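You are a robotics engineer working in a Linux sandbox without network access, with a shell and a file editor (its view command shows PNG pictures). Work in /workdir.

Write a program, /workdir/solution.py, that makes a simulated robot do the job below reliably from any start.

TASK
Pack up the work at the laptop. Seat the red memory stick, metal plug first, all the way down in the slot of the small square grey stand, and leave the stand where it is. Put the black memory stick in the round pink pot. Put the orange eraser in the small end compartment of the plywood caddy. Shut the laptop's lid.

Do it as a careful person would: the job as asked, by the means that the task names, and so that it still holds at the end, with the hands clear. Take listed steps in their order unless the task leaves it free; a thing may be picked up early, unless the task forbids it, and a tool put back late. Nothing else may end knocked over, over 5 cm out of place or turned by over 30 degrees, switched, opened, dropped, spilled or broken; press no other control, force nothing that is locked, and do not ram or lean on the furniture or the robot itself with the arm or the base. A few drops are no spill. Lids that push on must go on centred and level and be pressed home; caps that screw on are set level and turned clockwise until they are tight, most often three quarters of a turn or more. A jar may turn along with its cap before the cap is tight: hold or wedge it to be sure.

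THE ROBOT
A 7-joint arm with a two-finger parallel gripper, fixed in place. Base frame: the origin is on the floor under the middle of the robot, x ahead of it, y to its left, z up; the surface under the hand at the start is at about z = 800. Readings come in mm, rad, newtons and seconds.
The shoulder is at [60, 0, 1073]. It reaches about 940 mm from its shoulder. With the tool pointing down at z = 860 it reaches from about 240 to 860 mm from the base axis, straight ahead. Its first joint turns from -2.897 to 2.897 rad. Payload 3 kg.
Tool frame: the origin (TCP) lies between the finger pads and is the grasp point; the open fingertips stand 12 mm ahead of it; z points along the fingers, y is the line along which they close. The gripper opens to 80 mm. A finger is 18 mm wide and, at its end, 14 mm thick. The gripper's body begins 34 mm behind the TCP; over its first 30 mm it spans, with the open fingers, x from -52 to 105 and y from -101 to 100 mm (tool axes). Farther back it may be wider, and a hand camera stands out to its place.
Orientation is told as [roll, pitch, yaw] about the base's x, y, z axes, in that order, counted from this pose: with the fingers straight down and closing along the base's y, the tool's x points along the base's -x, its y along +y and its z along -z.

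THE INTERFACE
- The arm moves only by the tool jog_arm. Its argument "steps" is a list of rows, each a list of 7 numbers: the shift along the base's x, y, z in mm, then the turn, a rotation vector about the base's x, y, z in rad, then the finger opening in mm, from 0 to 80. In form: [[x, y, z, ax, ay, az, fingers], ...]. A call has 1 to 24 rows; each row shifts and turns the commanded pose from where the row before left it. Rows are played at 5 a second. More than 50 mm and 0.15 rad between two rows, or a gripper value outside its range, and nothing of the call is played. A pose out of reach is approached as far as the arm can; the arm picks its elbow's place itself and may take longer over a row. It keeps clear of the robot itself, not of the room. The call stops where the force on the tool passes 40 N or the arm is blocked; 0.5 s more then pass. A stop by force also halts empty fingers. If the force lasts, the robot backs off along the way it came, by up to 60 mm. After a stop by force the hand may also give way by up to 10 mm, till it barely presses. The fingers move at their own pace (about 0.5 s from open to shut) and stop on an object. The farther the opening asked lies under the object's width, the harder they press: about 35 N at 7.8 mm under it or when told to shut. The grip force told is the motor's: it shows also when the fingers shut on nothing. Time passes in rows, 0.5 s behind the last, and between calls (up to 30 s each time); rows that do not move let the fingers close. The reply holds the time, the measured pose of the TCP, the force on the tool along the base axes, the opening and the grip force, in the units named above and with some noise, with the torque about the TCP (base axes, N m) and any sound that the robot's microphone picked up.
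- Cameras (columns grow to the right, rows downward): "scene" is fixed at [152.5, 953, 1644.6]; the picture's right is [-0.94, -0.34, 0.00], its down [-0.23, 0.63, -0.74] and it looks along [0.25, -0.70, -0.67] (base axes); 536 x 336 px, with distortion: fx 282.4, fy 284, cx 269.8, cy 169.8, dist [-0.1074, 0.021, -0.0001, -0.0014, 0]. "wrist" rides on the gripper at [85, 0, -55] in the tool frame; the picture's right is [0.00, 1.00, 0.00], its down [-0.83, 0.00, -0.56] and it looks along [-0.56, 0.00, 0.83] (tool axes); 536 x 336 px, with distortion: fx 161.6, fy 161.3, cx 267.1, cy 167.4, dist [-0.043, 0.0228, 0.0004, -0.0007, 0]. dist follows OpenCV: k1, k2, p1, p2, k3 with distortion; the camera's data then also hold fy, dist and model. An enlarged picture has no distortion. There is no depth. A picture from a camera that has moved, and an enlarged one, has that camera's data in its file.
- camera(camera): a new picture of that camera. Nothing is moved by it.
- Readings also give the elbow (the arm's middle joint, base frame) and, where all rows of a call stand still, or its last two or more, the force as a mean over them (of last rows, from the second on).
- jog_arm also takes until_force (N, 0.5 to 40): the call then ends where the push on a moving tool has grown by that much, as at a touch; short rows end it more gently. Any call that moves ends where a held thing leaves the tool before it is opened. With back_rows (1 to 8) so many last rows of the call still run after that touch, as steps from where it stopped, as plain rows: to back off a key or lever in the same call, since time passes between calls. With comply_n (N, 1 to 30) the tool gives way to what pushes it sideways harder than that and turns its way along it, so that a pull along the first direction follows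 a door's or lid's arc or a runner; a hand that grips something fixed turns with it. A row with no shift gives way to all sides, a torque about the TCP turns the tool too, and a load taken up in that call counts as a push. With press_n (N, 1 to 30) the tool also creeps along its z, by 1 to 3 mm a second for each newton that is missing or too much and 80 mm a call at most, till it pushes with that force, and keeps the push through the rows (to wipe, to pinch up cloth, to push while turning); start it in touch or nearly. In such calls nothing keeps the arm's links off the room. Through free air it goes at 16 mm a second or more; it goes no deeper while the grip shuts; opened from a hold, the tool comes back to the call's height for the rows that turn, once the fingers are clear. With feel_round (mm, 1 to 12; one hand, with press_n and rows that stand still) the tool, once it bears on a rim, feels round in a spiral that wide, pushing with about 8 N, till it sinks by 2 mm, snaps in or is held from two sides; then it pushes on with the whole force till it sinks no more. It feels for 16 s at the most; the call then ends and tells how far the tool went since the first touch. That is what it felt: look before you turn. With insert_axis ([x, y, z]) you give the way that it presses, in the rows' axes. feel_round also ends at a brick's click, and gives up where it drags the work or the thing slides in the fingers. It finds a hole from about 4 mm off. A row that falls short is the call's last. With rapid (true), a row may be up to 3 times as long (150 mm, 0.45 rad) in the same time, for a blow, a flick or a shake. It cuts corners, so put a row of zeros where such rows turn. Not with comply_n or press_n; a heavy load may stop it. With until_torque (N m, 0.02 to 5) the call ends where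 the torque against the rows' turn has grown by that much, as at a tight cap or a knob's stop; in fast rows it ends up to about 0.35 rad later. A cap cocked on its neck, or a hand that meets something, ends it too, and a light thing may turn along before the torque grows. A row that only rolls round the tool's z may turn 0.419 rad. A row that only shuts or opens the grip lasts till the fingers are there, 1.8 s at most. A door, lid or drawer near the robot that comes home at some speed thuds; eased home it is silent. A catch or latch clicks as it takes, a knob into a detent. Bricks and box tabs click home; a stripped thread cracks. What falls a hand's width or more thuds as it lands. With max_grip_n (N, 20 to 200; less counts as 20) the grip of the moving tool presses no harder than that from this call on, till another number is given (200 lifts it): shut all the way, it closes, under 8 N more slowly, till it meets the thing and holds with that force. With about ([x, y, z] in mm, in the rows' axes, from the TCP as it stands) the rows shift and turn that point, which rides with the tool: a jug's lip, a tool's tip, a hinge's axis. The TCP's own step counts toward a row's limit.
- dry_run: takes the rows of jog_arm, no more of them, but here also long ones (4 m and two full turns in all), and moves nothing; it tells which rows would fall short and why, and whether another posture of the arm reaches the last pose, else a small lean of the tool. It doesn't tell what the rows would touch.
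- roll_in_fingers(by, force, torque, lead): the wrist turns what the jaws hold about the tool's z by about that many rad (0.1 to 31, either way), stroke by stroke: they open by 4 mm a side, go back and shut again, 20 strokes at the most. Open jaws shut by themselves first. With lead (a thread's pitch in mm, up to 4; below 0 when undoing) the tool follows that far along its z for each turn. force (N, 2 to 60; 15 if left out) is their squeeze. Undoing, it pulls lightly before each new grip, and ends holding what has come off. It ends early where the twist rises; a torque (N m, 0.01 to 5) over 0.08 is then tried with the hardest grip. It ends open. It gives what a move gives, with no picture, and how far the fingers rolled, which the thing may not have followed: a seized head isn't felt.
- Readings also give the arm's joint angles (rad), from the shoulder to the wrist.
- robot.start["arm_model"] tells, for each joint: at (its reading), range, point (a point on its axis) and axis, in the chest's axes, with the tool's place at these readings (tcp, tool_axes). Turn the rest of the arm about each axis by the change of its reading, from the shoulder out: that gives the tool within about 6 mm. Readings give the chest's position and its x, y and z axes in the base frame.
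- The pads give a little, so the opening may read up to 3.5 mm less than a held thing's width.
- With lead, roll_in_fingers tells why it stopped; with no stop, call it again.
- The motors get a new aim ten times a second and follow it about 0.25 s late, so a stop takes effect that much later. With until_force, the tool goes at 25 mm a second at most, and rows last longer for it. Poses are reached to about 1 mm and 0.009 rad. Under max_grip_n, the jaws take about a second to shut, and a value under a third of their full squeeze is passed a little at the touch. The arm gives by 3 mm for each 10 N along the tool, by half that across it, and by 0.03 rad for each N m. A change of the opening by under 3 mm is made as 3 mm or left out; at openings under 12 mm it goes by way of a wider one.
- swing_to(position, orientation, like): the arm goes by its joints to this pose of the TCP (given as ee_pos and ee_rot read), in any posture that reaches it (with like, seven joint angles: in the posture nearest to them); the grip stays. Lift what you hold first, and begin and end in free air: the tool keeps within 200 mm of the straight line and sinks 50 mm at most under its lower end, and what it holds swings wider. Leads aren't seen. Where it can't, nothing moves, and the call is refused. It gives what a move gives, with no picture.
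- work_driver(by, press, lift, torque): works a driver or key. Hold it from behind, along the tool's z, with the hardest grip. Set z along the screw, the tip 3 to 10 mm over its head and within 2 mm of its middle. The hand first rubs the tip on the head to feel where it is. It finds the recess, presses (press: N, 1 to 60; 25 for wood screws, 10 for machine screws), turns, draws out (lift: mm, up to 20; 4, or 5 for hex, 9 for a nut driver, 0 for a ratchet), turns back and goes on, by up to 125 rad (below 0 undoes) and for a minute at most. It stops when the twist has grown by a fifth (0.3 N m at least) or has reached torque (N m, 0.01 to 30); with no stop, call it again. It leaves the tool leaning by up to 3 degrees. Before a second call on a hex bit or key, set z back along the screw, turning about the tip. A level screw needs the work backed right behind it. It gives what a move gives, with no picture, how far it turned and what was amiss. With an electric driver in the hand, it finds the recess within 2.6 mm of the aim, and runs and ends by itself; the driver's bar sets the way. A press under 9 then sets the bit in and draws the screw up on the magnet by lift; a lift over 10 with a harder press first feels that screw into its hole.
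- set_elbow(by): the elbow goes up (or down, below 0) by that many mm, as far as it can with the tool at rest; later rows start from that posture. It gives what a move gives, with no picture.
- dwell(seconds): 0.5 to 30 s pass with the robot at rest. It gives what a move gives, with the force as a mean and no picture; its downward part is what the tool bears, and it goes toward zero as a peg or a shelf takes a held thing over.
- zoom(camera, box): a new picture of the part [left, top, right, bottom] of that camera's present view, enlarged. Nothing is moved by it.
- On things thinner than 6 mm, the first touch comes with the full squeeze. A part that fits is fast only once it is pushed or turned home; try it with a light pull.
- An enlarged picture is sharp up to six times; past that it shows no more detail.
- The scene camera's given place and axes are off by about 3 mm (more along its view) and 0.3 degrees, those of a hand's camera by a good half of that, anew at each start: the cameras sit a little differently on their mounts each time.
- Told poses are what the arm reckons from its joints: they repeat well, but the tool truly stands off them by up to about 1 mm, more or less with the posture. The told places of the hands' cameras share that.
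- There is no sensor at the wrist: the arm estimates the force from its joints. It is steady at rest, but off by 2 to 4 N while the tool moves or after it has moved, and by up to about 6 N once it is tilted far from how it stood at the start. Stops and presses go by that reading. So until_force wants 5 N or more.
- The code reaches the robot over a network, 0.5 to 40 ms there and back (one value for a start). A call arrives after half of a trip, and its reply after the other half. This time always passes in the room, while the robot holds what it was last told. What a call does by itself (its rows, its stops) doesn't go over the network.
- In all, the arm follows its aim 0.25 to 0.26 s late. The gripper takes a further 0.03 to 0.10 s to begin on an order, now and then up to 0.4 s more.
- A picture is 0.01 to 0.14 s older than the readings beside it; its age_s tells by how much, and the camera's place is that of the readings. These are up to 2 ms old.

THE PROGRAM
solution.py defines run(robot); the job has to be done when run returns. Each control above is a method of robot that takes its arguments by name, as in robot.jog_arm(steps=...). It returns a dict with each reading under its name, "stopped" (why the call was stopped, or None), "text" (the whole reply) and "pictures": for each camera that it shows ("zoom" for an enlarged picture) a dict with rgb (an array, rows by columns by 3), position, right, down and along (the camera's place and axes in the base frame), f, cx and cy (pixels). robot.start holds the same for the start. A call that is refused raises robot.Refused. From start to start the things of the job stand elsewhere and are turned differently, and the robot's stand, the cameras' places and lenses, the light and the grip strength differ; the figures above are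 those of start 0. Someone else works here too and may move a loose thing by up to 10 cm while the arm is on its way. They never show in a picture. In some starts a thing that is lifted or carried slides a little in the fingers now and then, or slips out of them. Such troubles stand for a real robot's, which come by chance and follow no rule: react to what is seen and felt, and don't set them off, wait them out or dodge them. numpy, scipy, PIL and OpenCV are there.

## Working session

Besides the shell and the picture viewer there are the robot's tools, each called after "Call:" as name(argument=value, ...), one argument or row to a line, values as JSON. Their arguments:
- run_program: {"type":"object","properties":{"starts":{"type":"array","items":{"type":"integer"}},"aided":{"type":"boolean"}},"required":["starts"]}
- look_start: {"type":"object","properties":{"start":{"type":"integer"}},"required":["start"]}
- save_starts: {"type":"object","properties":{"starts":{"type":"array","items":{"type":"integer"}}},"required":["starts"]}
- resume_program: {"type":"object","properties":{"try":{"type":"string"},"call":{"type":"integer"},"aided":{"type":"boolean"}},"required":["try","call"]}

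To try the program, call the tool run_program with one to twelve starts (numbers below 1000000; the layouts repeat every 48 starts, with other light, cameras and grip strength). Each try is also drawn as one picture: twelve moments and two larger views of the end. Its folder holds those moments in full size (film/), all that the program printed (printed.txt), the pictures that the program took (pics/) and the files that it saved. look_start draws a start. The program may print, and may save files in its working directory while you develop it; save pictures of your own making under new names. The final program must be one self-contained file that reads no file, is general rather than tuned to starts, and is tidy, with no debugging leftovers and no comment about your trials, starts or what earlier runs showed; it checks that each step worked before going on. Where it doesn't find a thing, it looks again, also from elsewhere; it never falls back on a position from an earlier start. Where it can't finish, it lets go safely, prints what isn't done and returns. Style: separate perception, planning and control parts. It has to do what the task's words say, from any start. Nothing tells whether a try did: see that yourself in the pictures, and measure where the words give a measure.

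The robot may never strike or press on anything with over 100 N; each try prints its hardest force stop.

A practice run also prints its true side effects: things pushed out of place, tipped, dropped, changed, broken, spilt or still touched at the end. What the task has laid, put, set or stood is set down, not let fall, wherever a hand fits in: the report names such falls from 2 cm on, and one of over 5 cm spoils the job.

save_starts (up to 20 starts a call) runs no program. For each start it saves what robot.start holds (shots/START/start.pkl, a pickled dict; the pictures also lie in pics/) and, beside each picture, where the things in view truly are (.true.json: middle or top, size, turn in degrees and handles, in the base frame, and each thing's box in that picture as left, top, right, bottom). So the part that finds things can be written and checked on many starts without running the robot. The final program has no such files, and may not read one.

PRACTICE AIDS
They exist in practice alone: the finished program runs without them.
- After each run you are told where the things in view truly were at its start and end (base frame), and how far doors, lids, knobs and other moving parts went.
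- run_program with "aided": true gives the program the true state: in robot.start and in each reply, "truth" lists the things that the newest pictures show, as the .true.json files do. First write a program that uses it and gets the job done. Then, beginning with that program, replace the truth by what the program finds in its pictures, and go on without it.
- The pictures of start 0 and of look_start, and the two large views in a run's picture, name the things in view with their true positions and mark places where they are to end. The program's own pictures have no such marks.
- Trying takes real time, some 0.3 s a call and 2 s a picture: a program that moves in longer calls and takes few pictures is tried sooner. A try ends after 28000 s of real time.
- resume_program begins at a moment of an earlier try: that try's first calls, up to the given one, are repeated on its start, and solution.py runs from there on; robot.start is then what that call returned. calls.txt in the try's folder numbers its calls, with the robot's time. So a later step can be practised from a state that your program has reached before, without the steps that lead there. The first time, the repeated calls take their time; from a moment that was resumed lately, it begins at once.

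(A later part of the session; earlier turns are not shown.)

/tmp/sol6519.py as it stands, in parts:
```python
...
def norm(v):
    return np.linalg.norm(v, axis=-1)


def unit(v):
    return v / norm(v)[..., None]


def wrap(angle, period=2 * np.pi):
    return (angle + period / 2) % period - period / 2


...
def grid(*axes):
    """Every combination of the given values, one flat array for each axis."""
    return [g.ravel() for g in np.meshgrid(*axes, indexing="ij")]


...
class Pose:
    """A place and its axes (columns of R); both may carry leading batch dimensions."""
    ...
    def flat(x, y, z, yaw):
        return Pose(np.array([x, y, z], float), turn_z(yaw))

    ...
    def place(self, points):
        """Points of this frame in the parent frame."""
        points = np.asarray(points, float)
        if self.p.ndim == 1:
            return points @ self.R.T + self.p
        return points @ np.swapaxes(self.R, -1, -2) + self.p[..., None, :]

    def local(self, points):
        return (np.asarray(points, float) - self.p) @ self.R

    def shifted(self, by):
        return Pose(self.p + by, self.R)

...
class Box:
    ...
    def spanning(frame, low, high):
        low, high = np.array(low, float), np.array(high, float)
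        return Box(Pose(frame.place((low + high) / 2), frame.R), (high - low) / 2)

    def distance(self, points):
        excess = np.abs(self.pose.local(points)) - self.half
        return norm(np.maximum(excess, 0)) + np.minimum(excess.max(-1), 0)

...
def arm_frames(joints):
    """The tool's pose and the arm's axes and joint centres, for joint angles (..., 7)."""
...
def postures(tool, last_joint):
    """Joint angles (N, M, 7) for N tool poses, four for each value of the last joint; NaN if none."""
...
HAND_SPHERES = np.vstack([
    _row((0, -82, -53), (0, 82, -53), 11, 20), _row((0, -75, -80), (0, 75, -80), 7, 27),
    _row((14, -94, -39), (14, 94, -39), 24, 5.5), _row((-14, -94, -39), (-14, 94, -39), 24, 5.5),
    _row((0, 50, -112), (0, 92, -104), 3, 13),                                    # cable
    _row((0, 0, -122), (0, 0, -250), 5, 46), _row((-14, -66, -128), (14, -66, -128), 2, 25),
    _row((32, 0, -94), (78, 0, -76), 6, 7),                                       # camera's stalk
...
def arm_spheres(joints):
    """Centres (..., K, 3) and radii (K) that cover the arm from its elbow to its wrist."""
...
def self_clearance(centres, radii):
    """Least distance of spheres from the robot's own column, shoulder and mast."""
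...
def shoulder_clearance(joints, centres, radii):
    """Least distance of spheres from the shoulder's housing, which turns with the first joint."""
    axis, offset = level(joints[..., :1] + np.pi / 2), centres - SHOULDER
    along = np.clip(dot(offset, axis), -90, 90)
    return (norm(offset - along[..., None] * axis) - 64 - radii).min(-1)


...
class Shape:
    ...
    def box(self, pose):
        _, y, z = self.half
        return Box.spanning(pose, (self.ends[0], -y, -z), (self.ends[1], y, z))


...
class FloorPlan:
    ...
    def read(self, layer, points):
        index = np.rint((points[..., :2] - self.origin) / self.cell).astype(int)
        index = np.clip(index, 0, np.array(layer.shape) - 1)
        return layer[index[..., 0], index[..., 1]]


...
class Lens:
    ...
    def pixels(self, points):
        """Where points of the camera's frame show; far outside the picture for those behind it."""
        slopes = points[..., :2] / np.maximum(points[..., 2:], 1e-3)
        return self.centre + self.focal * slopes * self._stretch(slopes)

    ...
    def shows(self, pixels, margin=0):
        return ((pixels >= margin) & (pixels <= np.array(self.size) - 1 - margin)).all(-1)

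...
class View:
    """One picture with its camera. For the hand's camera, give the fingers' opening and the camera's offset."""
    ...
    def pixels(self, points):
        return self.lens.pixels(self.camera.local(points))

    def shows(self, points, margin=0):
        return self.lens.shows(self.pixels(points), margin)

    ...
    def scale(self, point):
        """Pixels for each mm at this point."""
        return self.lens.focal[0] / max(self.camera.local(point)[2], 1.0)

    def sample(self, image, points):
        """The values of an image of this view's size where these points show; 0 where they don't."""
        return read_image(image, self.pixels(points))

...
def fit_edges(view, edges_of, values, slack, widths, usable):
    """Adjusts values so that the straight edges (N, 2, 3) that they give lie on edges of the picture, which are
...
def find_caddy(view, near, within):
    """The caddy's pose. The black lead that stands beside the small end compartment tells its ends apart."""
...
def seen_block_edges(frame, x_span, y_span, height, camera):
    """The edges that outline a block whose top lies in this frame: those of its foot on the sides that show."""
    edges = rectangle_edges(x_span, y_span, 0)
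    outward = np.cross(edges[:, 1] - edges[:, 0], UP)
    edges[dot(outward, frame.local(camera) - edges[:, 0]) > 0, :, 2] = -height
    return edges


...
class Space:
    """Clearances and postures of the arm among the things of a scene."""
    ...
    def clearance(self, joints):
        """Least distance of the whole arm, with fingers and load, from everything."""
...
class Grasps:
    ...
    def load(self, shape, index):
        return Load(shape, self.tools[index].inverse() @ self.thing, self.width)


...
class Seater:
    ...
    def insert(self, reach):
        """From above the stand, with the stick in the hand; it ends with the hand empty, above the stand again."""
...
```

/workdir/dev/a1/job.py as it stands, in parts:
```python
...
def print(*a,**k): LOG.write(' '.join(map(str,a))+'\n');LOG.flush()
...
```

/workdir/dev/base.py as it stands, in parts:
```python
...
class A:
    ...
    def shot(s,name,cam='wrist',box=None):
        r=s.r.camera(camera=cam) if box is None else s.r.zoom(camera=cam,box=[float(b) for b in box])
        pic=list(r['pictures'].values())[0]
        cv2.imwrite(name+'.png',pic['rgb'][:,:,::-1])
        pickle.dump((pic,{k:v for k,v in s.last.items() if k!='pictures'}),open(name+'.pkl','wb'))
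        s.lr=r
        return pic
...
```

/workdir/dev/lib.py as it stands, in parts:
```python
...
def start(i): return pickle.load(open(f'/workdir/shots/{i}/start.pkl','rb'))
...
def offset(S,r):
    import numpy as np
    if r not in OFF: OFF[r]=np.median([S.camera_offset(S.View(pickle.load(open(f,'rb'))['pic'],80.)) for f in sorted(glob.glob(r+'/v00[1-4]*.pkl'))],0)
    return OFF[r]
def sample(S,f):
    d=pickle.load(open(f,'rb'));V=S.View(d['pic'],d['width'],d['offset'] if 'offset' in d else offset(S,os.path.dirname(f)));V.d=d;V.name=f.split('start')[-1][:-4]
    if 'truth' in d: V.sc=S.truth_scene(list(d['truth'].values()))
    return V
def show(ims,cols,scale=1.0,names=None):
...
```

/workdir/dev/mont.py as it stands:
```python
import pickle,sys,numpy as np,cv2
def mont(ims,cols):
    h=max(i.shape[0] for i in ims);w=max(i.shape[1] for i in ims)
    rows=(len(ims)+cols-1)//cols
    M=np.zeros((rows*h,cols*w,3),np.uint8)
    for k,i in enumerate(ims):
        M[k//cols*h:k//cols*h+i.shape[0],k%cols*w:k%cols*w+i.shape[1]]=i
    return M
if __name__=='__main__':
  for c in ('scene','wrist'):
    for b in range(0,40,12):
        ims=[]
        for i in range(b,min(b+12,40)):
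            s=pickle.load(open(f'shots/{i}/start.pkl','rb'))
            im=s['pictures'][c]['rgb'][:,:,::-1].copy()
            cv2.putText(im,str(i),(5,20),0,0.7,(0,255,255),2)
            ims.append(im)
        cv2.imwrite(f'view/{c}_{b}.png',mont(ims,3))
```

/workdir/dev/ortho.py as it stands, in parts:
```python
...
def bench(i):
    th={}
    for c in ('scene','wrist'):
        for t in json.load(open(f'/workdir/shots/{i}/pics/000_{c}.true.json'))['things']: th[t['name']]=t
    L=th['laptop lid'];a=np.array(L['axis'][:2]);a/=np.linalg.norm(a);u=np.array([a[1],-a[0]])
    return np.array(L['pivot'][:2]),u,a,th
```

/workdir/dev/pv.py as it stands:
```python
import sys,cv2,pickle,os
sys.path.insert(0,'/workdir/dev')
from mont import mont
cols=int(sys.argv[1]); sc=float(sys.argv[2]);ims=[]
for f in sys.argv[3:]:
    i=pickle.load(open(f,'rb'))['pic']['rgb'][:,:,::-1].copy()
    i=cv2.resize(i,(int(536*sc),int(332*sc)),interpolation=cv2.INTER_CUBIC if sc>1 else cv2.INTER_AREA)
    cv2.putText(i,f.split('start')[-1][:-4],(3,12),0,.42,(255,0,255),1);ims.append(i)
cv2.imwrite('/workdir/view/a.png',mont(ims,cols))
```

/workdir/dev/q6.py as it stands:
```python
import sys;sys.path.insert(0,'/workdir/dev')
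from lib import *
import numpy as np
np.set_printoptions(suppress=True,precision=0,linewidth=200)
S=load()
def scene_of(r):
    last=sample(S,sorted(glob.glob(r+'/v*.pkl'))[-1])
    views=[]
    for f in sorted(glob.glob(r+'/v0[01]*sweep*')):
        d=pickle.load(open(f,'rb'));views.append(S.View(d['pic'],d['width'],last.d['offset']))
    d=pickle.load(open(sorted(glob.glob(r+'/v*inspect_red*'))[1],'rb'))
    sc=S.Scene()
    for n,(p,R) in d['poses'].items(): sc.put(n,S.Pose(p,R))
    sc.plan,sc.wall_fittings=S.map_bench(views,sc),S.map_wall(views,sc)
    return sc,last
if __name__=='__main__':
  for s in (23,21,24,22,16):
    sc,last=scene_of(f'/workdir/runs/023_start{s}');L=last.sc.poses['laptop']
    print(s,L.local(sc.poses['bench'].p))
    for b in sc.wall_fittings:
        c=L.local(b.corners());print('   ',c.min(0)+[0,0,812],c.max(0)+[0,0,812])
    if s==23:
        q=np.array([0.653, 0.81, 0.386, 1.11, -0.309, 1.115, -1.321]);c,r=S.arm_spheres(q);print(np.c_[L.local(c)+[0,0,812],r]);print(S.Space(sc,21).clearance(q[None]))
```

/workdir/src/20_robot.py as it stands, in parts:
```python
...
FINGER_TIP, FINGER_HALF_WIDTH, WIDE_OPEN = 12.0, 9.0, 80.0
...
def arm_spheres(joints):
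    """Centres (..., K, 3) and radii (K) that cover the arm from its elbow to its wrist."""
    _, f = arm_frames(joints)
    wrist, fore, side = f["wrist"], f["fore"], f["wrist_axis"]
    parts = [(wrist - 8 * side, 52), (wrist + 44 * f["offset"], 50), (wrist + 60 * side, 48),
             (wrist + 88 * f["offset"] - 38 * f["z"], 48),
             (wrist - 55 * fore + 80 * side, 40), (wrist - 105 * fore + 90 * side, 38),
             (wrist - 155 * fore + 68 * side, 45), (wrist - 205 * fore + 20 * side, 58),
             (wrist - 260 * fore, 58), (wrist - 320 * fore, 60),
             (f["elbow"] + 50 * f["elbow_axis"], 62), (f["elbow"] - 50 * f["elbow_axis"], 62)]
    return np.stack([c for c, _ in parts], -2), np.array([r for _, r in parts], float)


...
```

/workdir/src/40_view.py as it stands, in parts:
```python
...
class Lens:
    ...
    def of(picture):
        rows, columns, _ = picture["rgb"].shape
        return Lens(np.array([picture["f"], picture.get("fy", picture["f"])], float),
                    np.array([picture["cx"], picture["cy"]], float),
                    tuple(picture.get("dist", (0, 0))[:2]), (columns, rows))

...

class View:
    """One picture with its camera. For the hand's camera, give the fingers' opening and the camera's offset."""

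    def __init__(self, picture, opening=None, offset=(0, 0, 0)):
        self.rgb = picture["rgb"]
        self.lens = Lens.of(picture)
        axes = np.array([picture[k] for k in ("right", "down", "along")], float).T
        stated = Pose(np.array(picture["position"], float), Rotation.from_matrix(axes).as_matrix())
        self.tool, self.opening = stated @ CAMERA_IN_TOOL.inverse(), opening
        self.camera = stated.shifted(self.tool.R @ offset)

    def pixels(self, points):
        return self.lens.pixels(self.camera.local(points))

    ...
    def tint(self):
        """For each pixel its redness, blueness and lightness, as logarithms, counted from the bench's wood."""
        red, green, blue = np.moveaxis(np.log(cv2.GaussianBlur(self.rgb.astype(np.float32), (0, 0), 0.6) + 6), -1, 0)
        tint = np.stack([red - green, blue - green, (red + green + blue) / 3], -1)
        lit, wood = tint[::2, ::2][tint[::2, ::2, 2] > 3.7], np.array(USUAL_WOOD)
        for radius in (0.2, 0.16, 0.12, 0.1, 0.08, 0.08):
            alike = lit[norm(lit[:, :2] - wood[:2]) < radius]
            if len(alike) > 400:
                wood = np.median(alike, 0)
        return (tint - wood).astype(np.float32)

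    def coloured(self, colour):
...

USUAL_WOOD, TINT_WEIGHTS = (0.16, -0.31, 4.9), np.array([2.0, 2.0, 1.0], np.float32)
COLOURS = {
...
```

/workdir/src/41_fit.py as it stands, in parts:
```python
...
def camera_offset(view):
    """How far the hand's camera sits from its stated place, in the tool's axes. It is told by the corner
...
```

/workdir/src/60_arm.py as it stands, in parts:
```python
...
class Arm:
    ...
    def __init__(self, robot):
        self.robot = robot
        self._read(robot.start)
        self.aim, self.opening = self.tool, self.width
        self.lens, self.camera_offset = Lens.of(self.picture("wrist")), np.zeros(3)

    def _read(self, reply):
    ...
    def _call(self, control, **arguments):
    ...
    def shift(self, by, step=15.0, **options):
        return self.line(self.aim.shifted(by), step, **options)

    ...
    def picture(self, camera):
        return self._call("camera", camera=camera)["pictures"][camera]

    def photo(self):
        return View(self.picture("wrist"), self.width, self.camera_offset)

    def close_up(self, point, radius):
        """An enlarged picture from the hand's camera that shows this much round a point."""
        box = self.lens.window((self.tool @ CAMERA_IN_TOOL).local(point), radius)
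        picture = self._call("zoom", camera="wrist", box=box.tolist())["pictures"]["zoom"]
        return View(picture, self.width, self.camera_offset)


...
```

```bash
cd /workdir && export OMP_NUM_THREADS=1 OPENBLAS_NUM_THREADS=1; cat > dev/q7.py <<'E'
import sys;sys.path.insert(0,'/workdir/dev')
from q6 import *
import cv2
ims=[]
def draw(V,L,boxes,k=2.6):
    im=cv2.resize(V.rgb,None,fx=k,fy=k,interpolation=cv2.INTER_CUBIC)
    for lo,hi in boxes:
        c=np.stack(S.grid(*zip(lo,hi)),-1)-[0,0,812]
        for i in range(8):
            for j in (1,2,4):
                if not i&j:
                    P=L.place(c[i]+np.linspace(0,1,30)[:,None]*(c[i|j]-c[i]));P=P[V.camera.local(P)[:,2]>20]
                    for p in (V.pixels(P)+.5)*k-.5: cv2.circle(im,tuple(np.clip(p,-99,9999).round().astype(int).tolist()),1,(0,255,0),-1)
    return im
B=[((130,585,1215),(385,1100,1235))]
for f in ('/workdir/runs/023_start23/v004_sweep_.pkl','/workdir/runs/028_start23/pics/217_wrist'):
    if f.endswith('pkl'): V=sample(S,f);L=V.sc.poses['laptop']
    else:
        j=json.load(open(f+'.json'));j['rgb']=cv2.imread(f+'.png')[:,:,::-1].copy();V=S.View(j,21.)
    ims.append(draw(V,L,B)[:,600:])
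show(ims,2)
E
python3 dev/q7.py
```

```text
(no output)
```

View /workdir/view/a.png

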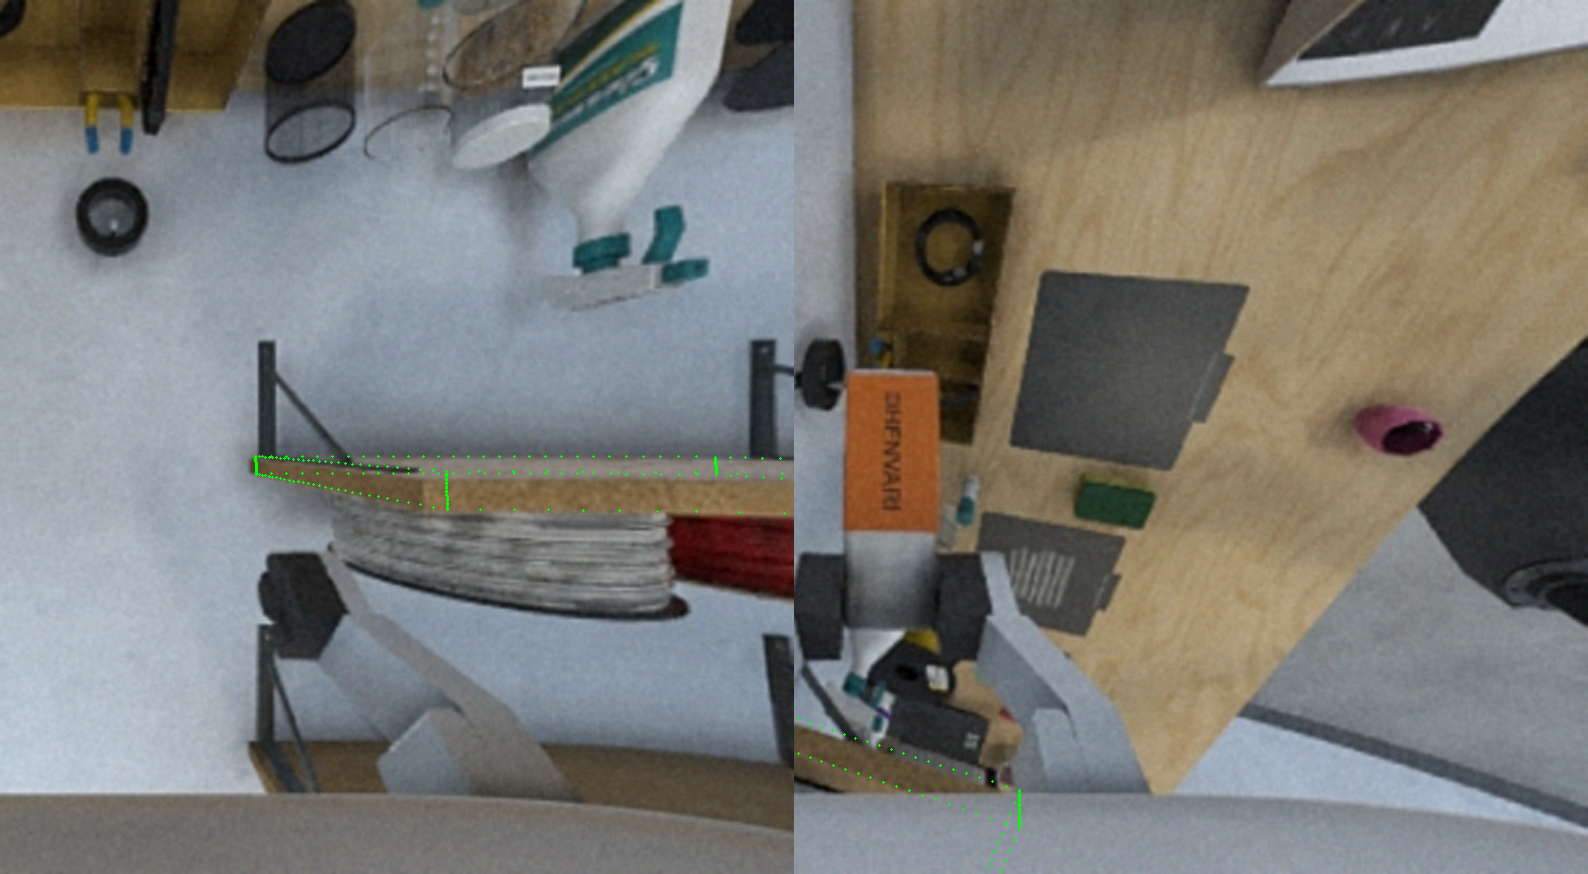

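```bash
cd /workdir && export OMP_NUM_THREADS=1 OPENBLAS_NUM_THREADS=1; cat > dev/q8.py <<'E'
import sys;sys.path.insert(0,'/workdir/dev')
from q6 import *
np.set_printoptions(precision=1)
sc,last=scene_of('/workdir/runs/023_start23');L=last.sc.poses['laptop']
q0=np.array([0.557,0.548,0.302,0.796,-0.244,1.548,-1.607]);q1=np.array([0.653, 0.81, 0.386, 1.11, -0.309, 1.115, -1.321])
shelf=S.Box.spanning(L,(130,576,1215-812),(385,1100,1235-812))
for s in np.arange(0.6,1.7,0.1):
    q=q0+s*(q1-q0);c,r=S.arm_spheres(q);d=shelf.distance(c)-r
    print(round(s,1),S.arm_frames(q)[0].p,d[:7],S.Space(sc,21).clearance(q[None]))
V=sample(S,'/workdir/runs/023_start23/v042_confirms_caddy.pkl');print(V.tool.p)
V=sample(S,'/workdir/runs/023_start23/v043_inspect_caddy.pkl');print(V.tool.p)
V=sample(S,'/workdir/runs/023_start23/v049_confirms_caddy.pkl');print(V.tool.p)
E
python3 dev/q8.py;python3 dev/pv.py 3 0.9 runs/023_start23/v042* runs/023_start23/v047* runs/023_start23/v049* runs/023_start21/v*confirms_caddy* runs/023_start24/v*confirms_caddy*; grep -h DOUBT runs/023_start2[14]/log.txt
```

```text
0.6 [ 599.4  564.7 1125.3] [141.5 134.4  84.2 155.9  97.6 127.8 171.7] [29.6]
0.7 [ 591.1  578.4 1095.7] [121.4 111.7  61.1 128.   76.1 110.1 156.2] [25.2]
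0.8 [ 581.1  591.3 1066.2] [104.3  91.7  41.8 101.4  57.8  95.2 142.7] [22.4]
0.9 [ 569.6  603.3 1036.7] [ 91.1  76.2  28.6  76.9  44.8  84.  131.4] [21.3]
1.0 [ 556.6  614.2 1007.4] [ 80.   63.4  19.3  56.4  36.6  77.5 122.8] [20.9]
1.1 [542.2 624.2 978.3] [ 74.8  56.7  21.6  41.5  34.7  73.6 117. ] [14.4]
1.2 [526.3 633.1 949.6] [ 76.6  58.8  35.   30.8  42.5  75.  112.9] [20.9]
1.3 [509.1 641.  921.3] [ 85.   68.9  55.1  31.7  57.7  82.  112.2] [17.5]
1.4 [490.5 647.7 893.5] [ 98.9  85.2  78.6  43.7  77.3  93.7 115.2] [4.1]
1.5 [470.7 653.2 866.3] [116.6 105.3 103.9  62.9  99.3 108.9 121.6] [-15.9]
1.6 [449.7 657.6 839.8] [136.8 127.8 129.9  85.8 122.6 126.4 130.9] [0.9]
[512.8 618.3 932.8]
[ 583.6  503.7 1153.8]
[505.  616.6 933.2]
[211|133] v035_confirms_caddy DOUBT
[221|139] v037_confirms_caddy DOUBT
[188|124] v034_confirms_eraser DOUBT
[211|140] v040_confirms_caddy DOUBT
```

View /workdir/view/a.png

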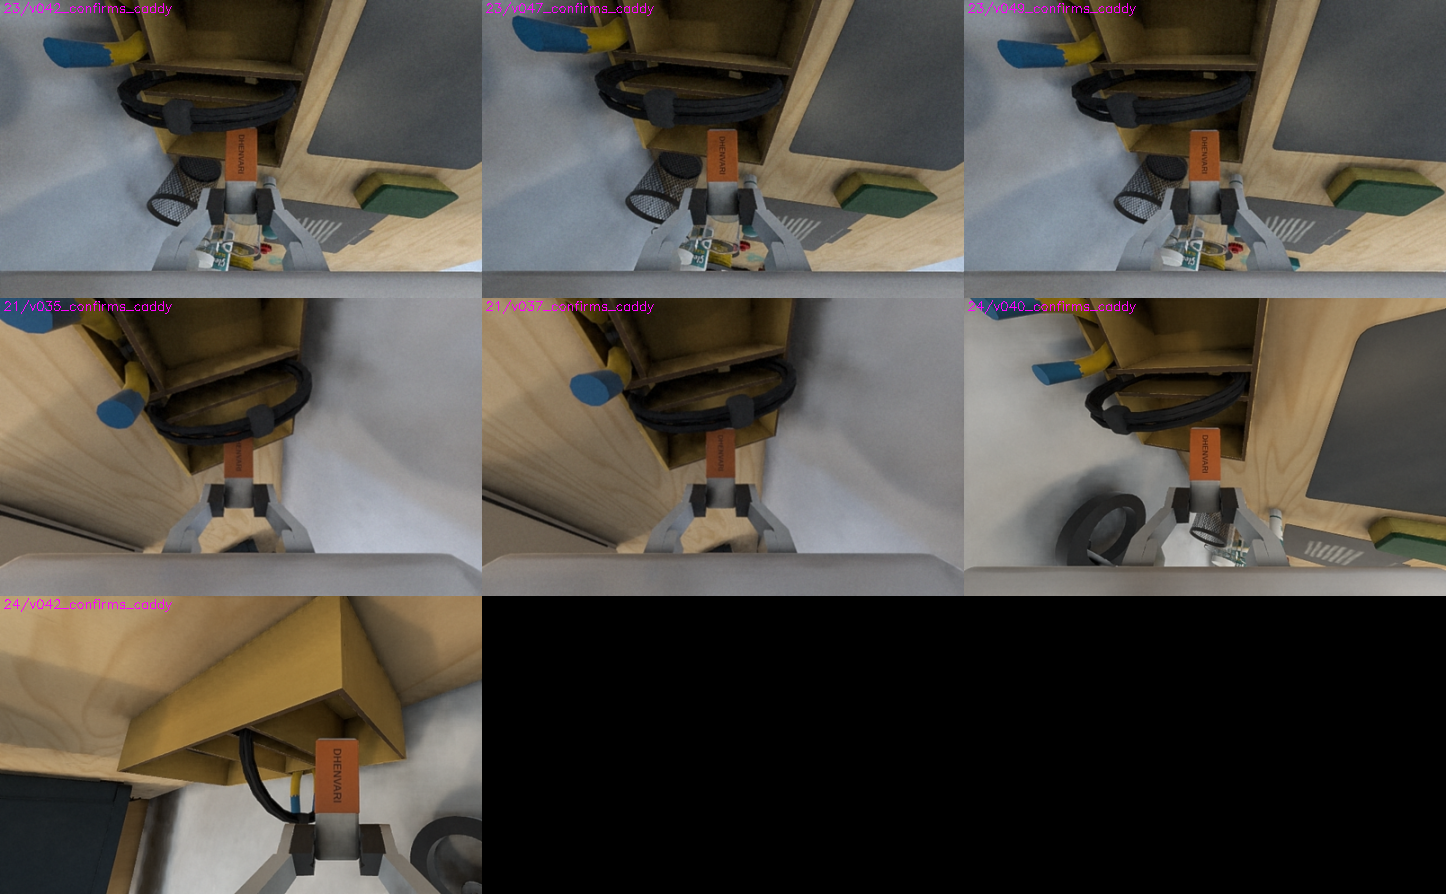

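```bash
cd /workdir && export OMP_NUM_THREADS=1 OPENBLAS_NUM_THREADS=1; cat > dev/q9.py <<'E'
import sys;sys.path.insert(0,'/workdir/dev')
from lib import *
import numpy as np,cv2
S=load()
c=[]
for i in sorted(map(int,os.listdir('/workdir/shots'))):
    st=start(i);V=S.View(st['pictures']['scene']);q=np.array(st['joint angles']);_,f=S.arm_frames(q)
    ray=S.unit(f['wrist']-V.camera.p)
    if V.shows(f['wrist'],45): c.append((abs(ray@f['wrist_axis']),i))
ims=[];names=[]
for _,i in sorted(c)[:6]:
    st=start(i);V=S.View(st['pictures']['scene']);q=np.array(st['joint angles']);tool,f=S.arm_frames(q)
    k=3.2;im=cv2.resize(V.rgb,None,fx=k,fy=k,interpolation=cv2.INTER_CUBIC)
    C,R=S.arm_spheres(q);C=np.vstack([C,tool.place(S.HAND_SPHERES[:,:3])]);R=np.r_[R,S.HAND_SPHERES[:,3]]
    m=np.zeros(im.shape[:2],np.uint8)
    for p,r in zip(C,R):
        d=S.unit(p-V.camera.p);a=S.unit(np.cross(d,S.UP));b=np.cross(d,a);t=np.linspace(0,6.28,30)[:,None]
        cv2.fillConvexPoly(m,((V.pixels(p+r*(np.cos(t)*a+np.sin(t)*b))+.5)*k-.5).round().astype(np.int32),1)
    cv2.drawContours(im,cv2.findContours(m,cv2.RETR_EXTERNAL,cv2.CHAIN_APPROX_NONE)[0],-1,(255,0,0),1)
    x,y=(V.pixels(f['wrist']-60*f['fore'])*k).astype(int);x=np.clip(x-240,0,im.shape[1]-480);y=np.clip(y-170,0,im.shape[0]-400)
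    ims.append(im[y:y+400,x:x+480]);names.append(f'{i} {_:.2f} {V.scale(f["wrist"])*k:.2f}px/mm')
show(ims,3,1,names)
E
python3 dev/q9.py
```

```text
(no output)
```

View /workdir/view/a.png

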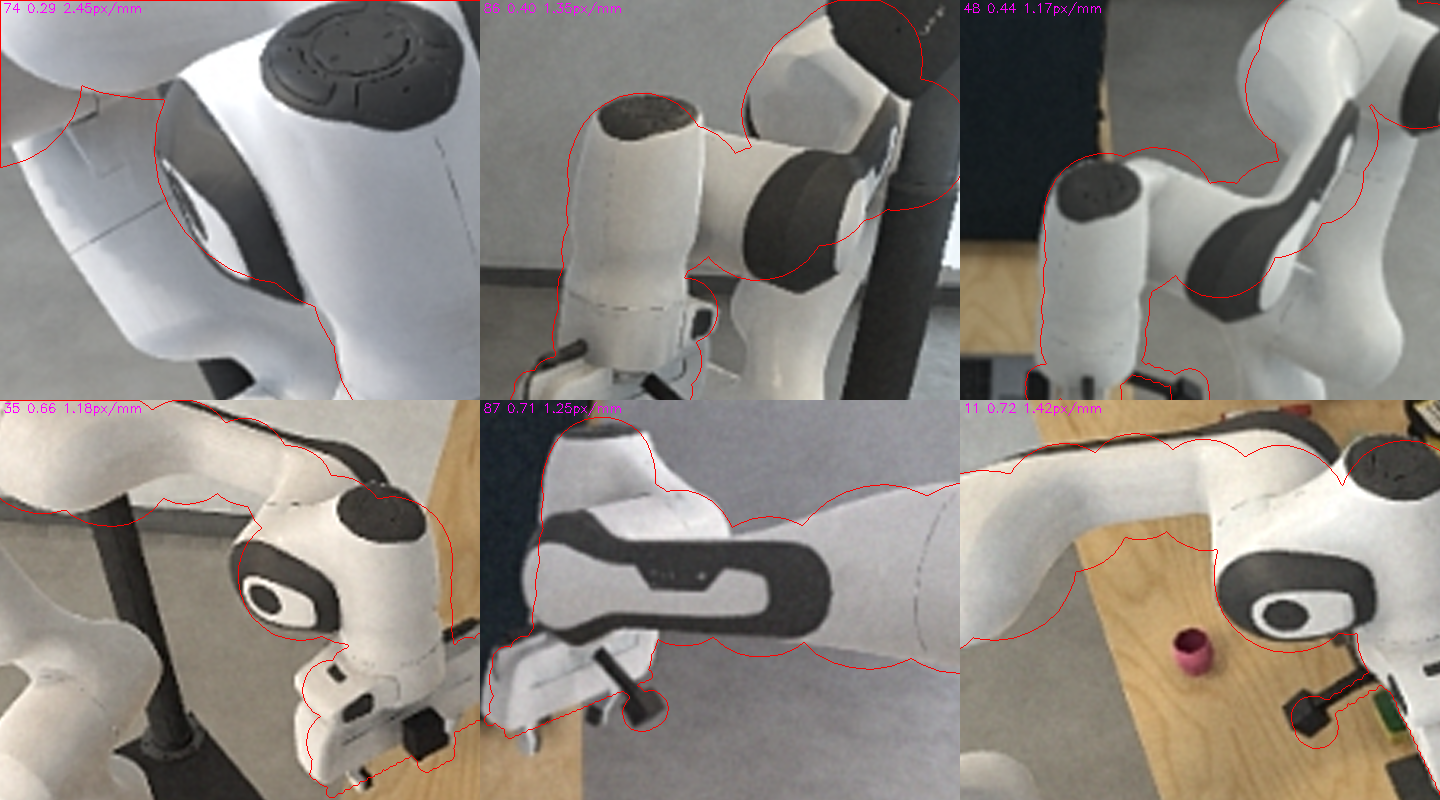

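```bash
cd /workdir && python3 - <<'E'
import re
def sub(f,a,b,n=1):
    s=open(f).read();assert s.count(a)>=1,(f,a);assert n!=1 or s.count(a)==1,(f,a,s.count(a));open(f,'w').write(s.replace(a,b))
# arm outline
sub('src/20_robot.py','''    wrist, fore, side = f["wrist"], f["fore"], f["wrist_axis"]
    parts = [(wrist - 8 * side, 52), (wrist + 44 * f["offset"], 50), (wrist + 60 * side, 48),
             (wrist + 88 * f["offset"] - 38 * f["z"], 48),
             (wrist - 55 * fore + 80 * side, 40), (wrist - 105 * fore + 90 * side, 38),
             (wrist - 155 * fore + 68 * side, 45), (wrist - 205 * fore + 20 * side, 58),
''','''    wrist, fore, side = f["wrist"], f["fore"], f["wrist_axis"]
    cap, across = wrist + 94 * side, np.cross(fore, side)
    parts = [(wrist - 11 * side, 54), (wrist + 44 * f["offset"], 50), (wrist + 48 * side, 52),
             (cap + 20 * fore, 37), (cap + 20 * across, 37), (cap - 20 * across, 37),
             (wrist + 88 * f["offset"] - 38 * f["z"], 48),
             (wrist - 55 * fore + 90 * side, 42), (wrist - 105 * fore + 92 * side, 42),
             (wrist - 155 * fore + 76 * side, 48), (wrist - 205 * fore + 24 * side, 60),
''')
# colour cast
sub('src/40_view.py','''class View:
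    """One picture with its camera. For the hand's camera, give the fingers' opening and the camera's offset."""

    def __init__(self, picture, opening=None, offset=(0, 0, 0)):
        self.rgb = picture["rgb"]
''','''def log_colours(rgb):
    """For each pixel its redness, blueness and lightness, as logarithms."""
    red, green, blue = np.moveaxis(np.log(cv2.GaussianBlur(rgb.astype(np.float32), (0, 0), 0.6) + 6), -1, 0)
    return np.stack([red - green, blue - green, (red + green + blue) / 3], -1)


def wood_colour(pictures):
    """The colour in which a camera shows the bench. Whatever its cast, wood and plain grey are the two commonest
    colours of a wide view, and they lie a fixed step apart."""
    colours, step = np.vstack([log_colours(picture["rgb"]).reshape(-1, 3) for picture in pictures]), 0.01
    lit, bins = colours[colours[:, 2] > LIT], np.arange(-1, 1, step)
    counts = ndimage.gaussian_filter(np.histogram2d(*lit[:, :2].T, bins)[0], 3)
    paired = counts * ndimage.shift(counts, np.divide(WOOD_FROM_GREY, step), order=0)
    hue = bins[list(np.unravel_index(paired.argmax(), paired.shape))] + step / 2
    return np.median(lit[norm(lit[:, :2] - hue) < 0.08], 0)


class View:
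    """One picture with its camera. For the hand's camera, give the fingers' opening, the camera's offset
    and, unless the view is wide, the colour in which it shows the bench."""

    def __init__(self, picture, opening=None, offset=(0, 0, 0), wood=None):
        self.rgb, self.usual_wood = picture["rgb"], wood_colour([picture]) if wood is None else wood
''')
sub('src/40_view.py','''        """For each pixel its redness, blueness and lightness, as logarithms, counted from the bench's wood."""
        red, green, blue = np.moveaxis(np.log(cv2.GaussianBlur(self.rgb.astype(np.float32), (0, 0), 0.6) + 6), -1, 0)
        tint = np.stack([red - green, blue - green, (red + green + blue) / 3], -1)
        lit, wood = tint[::2, ::2][tint[::2, ::2, 2] > 3.7], np.array(USUAL_WOOD)
        for radius in (0.2, 0.16, 0.12, 0.1, 0.08, 0.08):
            alike = lit[norm(lit[:, :2] - wood[:2]) < radius]
            if len(alike) > 400:
                wood = np.median(alike, 0)
        return (tint - wood).astype(np.float32)
''','''        """The colours of the pixels, counted from that of the bench's wood in this picture."""
        colours = log_colours(self.rgb)
        lit, wood = colours[::2, ::2][colours[::2, ::2, 2] > LIT], self.usual_wood
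        for radius in (0.15, 0.12, 0.1, 0.08, 0.08):
            alike = lit[norm(lit[:, :2] - wood[:2]) < radius]
            if len(alike) > 400:
                wood = np.median(alike, 0)
        return (colours - wood).astype(np.float32)
''')
sub('src/40_view.py','''USUAL_WOOD, TINT_WEIGHTS = (0.16, -0.31, 4.9), np.array([2.0, 2.0, 1.0], np.float32)''','''LIT, WOOD_FROM_GREY, TINT_WEIGHTS = 3.7, (0.16, -0.29), np.array([2.0, 2.0, 1.0], np.float32)''')
sub('src/60_arm.py','''        self.lens, self.camera_offset = Lens.of(self.picture("wrist")), np.zeros(3)
''','''        first = self.picture("wrist")
        self.lens, self.camera_offset, self.wood = Lens.of(first), np.zeros(3), wood_colour([first])
''')
sub('src/60_arm.py','''    def photo(self):
        return View(self.picture("wrist"), self.width, self.camera_offset)
''','''    def calibrate(self, shots):
        """Learns the hand camera's offset and colours from wide pictures, each with the fingers' opening."""
        self.wood = wood_colour([picture for picture, _ in shots])
        offsets = [camera_offset(self.view(*shot)) for shot in shots if shot[1] > WIDE_OPEN / 2]
        self.camera_offset = np.median(offsets or [self.camera_offset], 0)

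    def view(self, picture, opening):
        return View(picture, opening, self.camera_offset, self.wood)

    def photo(self):
        return self.view(self.picture("wrist"), self.width)
''')
sub('src/60_arm.py','''        picture = self._call("zoom", camera="wrist", box=box.tolist())["pictures"]["zoom"]
        return View(picture, self.width, self.camera_offset)
''','''        return self.view(self._call("zoom", camera="wrist", box=box.tolist())["pictures"]["zoom"], self.width)
''')
E
grep -n "camera" src/41_fit.py | head -20
```

```text
124:def camera_offset(view):
125:    """How far the hand's camera sits from its stated place, in the tool's axes. It is told by the corner
```

```bash
cd /workdir && grep -h REFUSED runs/02[0-3]*/log.txt | cut -c1-420
```

```text
[153|106] REFUSED swing_to [-1.38, 0.11, 2.01, 2.81, -2.11, -0.13, 1.9] [-1.45, 0.17, 2.01, 2.85, -2.28, 0.06, 2.02] [268.73, 239.67, 860.57] the robot refused to move (it found no way there; nothing moved)
[168|116] REFUSED swing_to [-1.39, 0.13, 2.02, 2.82, -2.1, -0.13, 1.89] [-1.46, 0.17, 2.03, 2.85, -2.27, 0.07, 2.02] [268.43, 240.12, 860.57] the robot refused to move (it found no way there; nothing moved)
[182|126] REFUSED swing_to [-1.43, 0.13, 2.05, 2.83, -2.09, -0.12, 1.87] [-1.46, 0.17, 2.03, 2.85, -2.27, 0.07, 2.02] [268.47, 240.02, 860.57] the robot refused to move (it found no way there; nothing moved)
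[72|50] REFUSED swing_to [-1.08, 0.25, 1.89, 2.7, -1.92, 0.1, 1.34] [-1.76, 0.22, 2.22, 2.92, -2.41, 0.05, 2.06] [260.28, 203.88, 860.57] the robot refused to move (it found no way there; nothing moved)
[84|57] REFUSED swing_to [-1.69, 0.18, 2.21, 2.89, -2.23, -0.13, 1.88] [-1.76, 0.22, 2.22, 2.92, -2.41, 0.05, 2.06] [260.16, 203.53, 860.57] the robot refused to move (it found no way there; nothing moved)
[97|65] REFUSED swing_to [-1.74, 0.18, 2.24, 2.9, -2.21, -0.14, 1.86] [-1.77, 0.22, 2.23, 2.92, -2.4, 0.06, 2.06] [260.33, 203.86, 860.57] the robot refused to move (it found no way there; nothing moved)
[112|74] REFUSED swing_to [-1.77, 0.17, 2.28, 2.89, -2.22, -0.15, 1.88] [-1.77, 0.22, 2.24, 2.92, -2.4, 0.06, 2.07] [260.19, 204.08, 860.57] the robot refused to move (it found no way there; nothing moved)
[126|83] REFUSED swing_to [-1.77, 0.17, 2.28, 2.9, -2.21, -0.15, 1.85] [-1.76, 0.22, 2.22, 2.92, -2.41, 0.06, 2.06] [260.26, 203.86, 860.57] the robot refused to move (it found no way there; nothing moved)
[72|52] REFUSED swing_to [1.33, -0.01, -0.47, 2.67, 1.99, -0.48, -0.73] [1.08, -0.01, -0.51, 2.67, 1.89, 0.05, -0.29] [441.26, 157.92, 888.72] the robot refused to move (it found no way there; nothing moved)
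[74|52] REFUSED swing_to [1.27, 0.06, -0.39, 2.69, 1.34, -0.21, -0.55] [1.04, 0.1, -0.38, 2.52, 1.23, 0.56, -0.05] [422.42, 315.64, 893.08] the robot refused to move (it found no way there; nothing moved)
```

```bash
cd /workdir && export OMP_NUM_THREADS=1 OPENBLAS_NUM_THREADS=1; python3 - <<'E'
def sub(f,a,b,n=1):
    s=open(f).read();assert s.count(a)>=1,(f,a);assert n!=1 or s.count(a)==1,(f,a,s.count(a));open(f,'w').write(s.replace(a,b))
sub('src/60_arm.py','camera_offset(self.view(*shot))','camera_offset(View(*shot))')
E
cat > dev/q10.py <<'E'
import sys;sys.path.insert(0,'/workdir/dev')
from lib import *
import numpy as np
np.set_printoptions(suppress=True,precision=0,linewidth=200)
S=load()
for a,b in (([1.33, -0.01, -0.47, 2.67, 1.99, -0.48, -0.73],[1.08, -0.01, -0.51, 2.67, 1.89, 0.05, -0.29]),([1.27, 0.06, -0.39, 2.69, 1.34, -0.21, -0.55],[1.04, 0.1, -0.38, 2.52, 1.23, 0.56, -0.05]),([-1.38, 0.11, 2.01, 2.81, -2.11, -0.13, 1.9],[-1.45, 0.17, 2.01, 2.85, -2.28, 0.06, 2.02]),([0.204, -0.033, 0.01, 2.852, 0.003, 0.325, -1.737],)*2):
    q=np.linspace(a,b,6);T,_=S.arm_frames(q);H=T.place(S.HAND_SPHERES[:,:3]);C,R=S.arm_spheres(q)
    d=S.norm(H[:,:,None]-C[:,None,7:])-S.HAND_SPHERES[:,3][:,None]-R[7:]
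    print(d.min((1,2)),T.p[:,2],S.self_clearance(H,S.HAND_SPHERES[:,3]),S.self_clearance(C,R),S.shoulder_clearance(q,C,R))
    P=S.postures(T[-1:],np.array([b[6]]))[0];print(np.round(P[~np.isnan(P[:,0])]*100))
E
python3 dev/q10.py; grep -B3 -A3 REFUSED runs/023_start18/log.txt | cut -c1-150
```

```text
[22. 25. 29. 32. 36. 40.] [927. 916. 906. 899. 893. 888.] [135. 138. 140. 143. 146. 151.] [58. 63. 68. 73. 78. 83.] [133. 131. 130. 131. 133. 136.]
[[-206.    1.  263.  267.  189.    5.  -29.]
 [ 108.   -1.  -51.  267.  189.    5.  -29.]]
[31. 36. 42. 48. 54. 60.] [906. 896. 889. 886. 887. 891.] [179. 197. 215. 234. 252. 270.] [61. 66. 72. 78. 84. 90.] [174. 184. 195. 195. 195. 195.]
[[ 210.  134. -158.  252.  191.  169.   -5.]
 [-104. -134.  156.  252.  191.  169.   -5.]
 [ 104.   10.  -38.  252.  123.   56.   -5.]
 [-210.  -10.  276.  252.  123.   56.   -5.]]
[34. 35. 36. 38. 39. 41.] [875. 872. 868. 865. 863. 861.] [88. 84. 79. 74. 70. 65.] [44. 44. 44. 44. 45. 45.] [4. 3. 3. 3. 3. 3.]
[[-145.   17.  201.  285. -228.    6.  202.]
 [ 169.  -17. -113.  285. -228.    6.  202.]]
[51. 51. 51. 51. 51. 51.] [846. 846. 846. 846. 846. 846.] [178. 178. 178. 178. 178. 178.] [104. 104. 104. 104. 104. 104.] [144. 144. 144. 144. 144. 144.]
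[[  20.   -3.    1.  285.    0.   33. -174.]]
[52|41] v018_inspect_red err [1.3, 0.8, 0.0] -0.3
[56|43] v019_inspect_red err [1.3, 0.6, 0.0] -0.4
[56|43] plan_red_upright cost 3+4 gaps 8 7 mid z 25
[72|52] REFUSED swing_to [1.33, -0.01, -0.47, 2.67, 1.99, -0.48, -0.73] [1.08, -0.01, -0.51, 2.67, 1.89, 0.05, -0.29] [441.26, 157.92, 888.72] the rob
[72|52] seat_red_stick NOWAY the arm didn't get through
[82|57] let go red stick [-0.0, 0.6, -0.62]
[90|62] v021_inspect_red err [-0.8, 1.1, 0.0] -0.7
```

```bash
cd /workdir && export OMP_NUM_THREADS=1 OPENBLAS_NUM_THREADS=1; python3 - <<'E'
def sub(f,a,b,n=1):
    s=open(f).read();assert s.count(a)>=1,(f,a);assert n!=1 or s.count(a)==1,(f,a,s.count(a));open(f,'w').write(s.replace(a,b))
sub('dev/lib.py',"d=pickle.load(open(f,'rb'));V=S.View(d['pic'],d['width'],d['offset'] if 'offset' in d else offset(S,os.path.dirname(f)));",
 "d=pickle.load(open(f,'rb'));V=S.View(d['pic'],d['width'],d['offset'] if 'offset' in d else offset(S,os.path.dirname(f)),wood(S,os.path.dirname(f)) if d['width'] is not None else None);")
sub('dev/lib.py',"def sample(S,f):","""WOOD={}
def wood(S,r):
    if r not in WOOD:
        ds=[pickle.load(open(f,'rb')) for f in sorted(glob.glob(r+'/v0[01]*sweep*.pkl'))[:8] or sorted(glob.glob(r+'/v00[1-4]*.pkl'))]
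        WOOD[r]=S.wood_colour([d['pic'] for d in ds if d['width'] is not None])
    return WOOD[r]
def sample(S,f):""")
E
cat > dev/q11.py <<'E'
import sys;sys.path.insert(0,'/workdir/dev')
from lib import *
import numpy as np
np.set_printoptions(suppress=True,precision=1,linewidth=200)
S=load()
def refine(view,guess):
    (x,y),h=S.CADDY_HALF,S.CADDY_HEIGHT
    edges=S.seen_block_edges(guess.shifted(h*S.UP),(-x,x),(-y,y),h,view.camera.p)+h*S.UP
    pose=lambda v:S.Pose.flat(*v[:2],S.TABLE,v[2])
    v,share=S.fit_edges(view,lambda v:pose(v).place(edges),np.r_[guess.p[:2],guess.yaw],np.array([10,10,0.05]),np.maximum(view.scale(guess.p)*np.array([7,4,2]),2),view.unblocked)
    return pose(v),share
E0=[];E1=[]
for f in sorted(glob.glob('/workdir/runs/02[23]_*/v*inspect_caddy*')):
    V=sample(S,f);t=V.sc.poses['caddy'];p=S.find_caddy(V,t.p+50*S.UP,128)
    if p is None: print(V.name,None);continue
    r,sh=refine(V,p);e=lambda p:np.r_[t.local(p.p)[:2],np.degrees(S.wrap(p.yaw-t.yaw))]
    print(V.name,e(p),e(r),round(sh,2),t.local(V.camera.p).round());E0.append(e(p));E1.append(e(r))
print(np.std(E0,0),np.std(E1,0),np.mean(E0,0),np.mean(E1,0))
E
python3 dev/q11.py
```

```text
1/v013_inspect_caddy [ 1.2 -2.4 -0.2] [ 0.5 -2.1 -0. ] 0.69 [  17. -109.  362.]
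1/v032_inspect_caddy [ 0.4 -1.3 -0. ] [ 0.6 -1.6  0.1] 0.71 [  4. -79. 363.]
10/v013_inspect_caddy [-0.8 -4.4 -0.3] [ 0.1 -0.7 -0.2] 0.79 [   8. -133.  359.]
10/v042_inspect_caddy [ 2.7  0.2 -0.5] [ 2.9  1.4 -0.6] 0.79 [ 67. -42. 360.]
14/v013_inspect_caddy [-0.7 -4.3  0.1] [-0.5 -1.1  0. ] 0.96 [  43. -181.  339.]
14/v034_inspect_caddy [ 3.1 -2.6 -0. ] [ 2.4 -3.3 -0. ] 0.7 [ 19. -77. 363.]
2/v013_inspect_caddy [ 1.9 -0.1 -0.3] [-1.3 -0.5  0.1] 0.98 [ 19. 133. 360.]
2/v036_inspect_caddy [-0.7 -0.7  0.2] [-1.9 -1.2  0. ] 0.79 [ 15.  77. 359.]
2/v039_inspect_caddy [-1.3 -0.4 -0. ] [-1.3 -0.3  0.2] 0.79 [ 13.  77. 359.]
2/v042_inspect_caddy [-1.1 -0.9  0.5] [-2.3 -0.5  0.3] 0.79 [ 12.  77. 359.]
6/v013_inspect_caddy [ 3.7 -2.6 -0.6] [3.9 0.1 0.3] 0.78 [ 13. 127. 360.]
6/v029_inspect_caddy [-1.  -1.6  0.6] [-0.7  0.6  0.3] 0.98 [-62.  38. 361.]
8/v013_inspect_caddy [ 1.6 -1.5  0.3] [-0.  -3.2 -0.2] 0.71 [ 84. -59. 359.]
8/v032_inspect_caddy [-0.9 -3.3 -0.2] [-0.8 -3.5 -0.1] 0.67 [  9. -79. 359.]
16/v013_inspect_caddy [-0.6 -1.9 -0.4] [-0.5 -1.7 -0.2] 0.75 [  21. -114.  359.]
16/v032_inspect_caddy [-0.6 -1.4 -0.4] [-1.  -1.7 -0.1] 0.74 [ 12. -78. 359.]
16/v035_inspect_caddy [-0.5 -1.6 -0.1] [-0.7 -2.2 -0.1] 0.75 [ 11. -78. 359.]
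17/v013_inspect_caddy [-0.1 -4.7 -0. ] [ 0.4 -1.4 -0. ] 1.0 [  45. -179.  334.]
17/v038_inspect_caddy [ 1.1 -4.5  0. ] [ 1.3 -4.3 -0.1] 0.77 [ 20. -81. 358.]
17/v041_inspect_caddy [ 1.  -3.2  0.5] [ 0.9 -4.2 -0. ] 0.75 [ 21. -79. 358.]
18/v013_inspect_caddy [-0.9 -2.8 -0.2] [-1.2 -2.4 -0.2] 0.73 [  35. -108.  363.]
18/v038_inspect_caddy [-1.  -1.8 -0.1] [-1.  -2.2 -0.1] 0.69 [ 19. -76. 362.]
18/v041_inspect_caddy [ 0.2 -1.8 -0.4] [-0.3 -1.9 -0.4] 0.73 [ 19. -76. 363.]
18/v044_inspect_caddy [-1.7 -1.9 -0. ] [-1.3 -2.6 -0.2] 0.73 [ 19. -76. 363.]
18/v047_inspect_caddy [-1.4 -1.5 -0.2] [-1.1 -2.2 -0.2] 0.69 [ 17. -76. 363.]
19/v013_inspect_caddy [-1.8 -4.1 -0.3] [-1.8 -4.1 -0.2] 0.67 [ 70. -47. 359.]
19/v045_inspect_caddy [-1.7 -3.6 -0.4] [-1.3 -3.6 -0.1] 0.67 [ 14. -79. 360.]
19/v050_inspect_caddy [-1.  -3.  -0.4] [-1.3 -3.4 -0.2] 0.62 [ 15. -78. 361.]
20/v013_inspect_caddy [ 2.4 -0.5 -0.9] [ 1.8 -0.9 -0.3] 0.92 [-15. 174. 336.]
20/v092_inspect_caddy [-0.6  0.3 -0.7] [ 0.4  1.4 -0.2] 0.69 [-13.  76. 359.]
20/v096_inspect_caddy [ 0.7  2.7 -0.8] [ 1.5  1.8 -0.5] 0.69 [-25. 162. 382.]
21/v013_inspect_caddy [-3.3 -0.3 -1. ] [-0.7  1.3 -0.5] 0.94 [ -20. -118.  365.]
21/v032_inspect_caddy [-1.8 -1.8 -0.3] [-1.   1.5 -0.5] 0.98 [-23. -85. 414.]
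21/v036_inspect_caddy [-1.1 -1.9 -0.8] [-0.6  0.5 -0.5] 1.0 [-24. -87. 413.]
22/v013_inspect_caddy [ 0.2 -5.2 -0. ] [-1.  -2.2  1.4] 0.67 [  30. -113.  366.]
22/v091_inspect_caddy None
22/v093_inspect_caddy [ 0.2 -4.5 -0.2] [-1.2 -2.2  1.3] 0.56 [ 20. -57. 365.]
22/v096_inspect_caddy None
22/v098_inspect_caddy [-1.  -2.8  0.3] [-1.9 -4.   0.2] 0.54 [ 21. -57. 365.]
23/v013_inspect_caddy [ 2.4  3.6 -0. ] [2.4 1.2 0.1] 0.71 [  9. 193. 334.]
23/v039_inspect_caddy [-0.3 -3.7  0.2] [-0.4 -0.2  0.1] 0.74 [-69.  29. 356.]
23/v043_inspect_caddy [ 0.6 -2.5 -0.4] [-0.7  0.5  0.1] 0.88 [-82.  27. 405.]
23/v044_inspect_caddy [-0.6 -3.6  0.4] [-0.4 -0.2  0.1] 0.71 [-70.  24. 357.]
23/v048_inspect_caddy [ 0.8 -2.2  0.3] [-0.7  0.3  0. ] 0.88 [-82.  27. 406.]
24/v013_inspect_caddy [ 2.9 -1.5  0.5] [ 0.8 -0.2  0.3] 0.95 [-66.  70. 359.]
24/v032_inspect_caddy [-1.5 -1.1  0.9] [ 0.9 -0.5  0.5] 0.95 [ -4.  87. 408.]
24/v035_inspect_caddy [ 1.7 -1.3  0.7] [ 1.2 -0.4  0.3] 0.77 [-10.  74. 360.]
24/v041_inspect_caddy [ 4.  -0.1  0.6] [2.3 0.4 0.4] 0.83 [-10.  87. 408.]
6/v013_inspect_caddy [ 2.8 -1.9 -0.6] [0.3 0.1 0.2] 0.98 [ 16. 125. 360.]
6/v045_inspect_caddy [-1.5 -2.2  0.6] [-1.3  0.5  0.3] 0.9 [-64.  38. 360.]
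[1.7 1.7 0.4] [1.4 1.7 0.4] [ 0.1 -2.  -0.1] [-0.1 -1.1  0. ]
```

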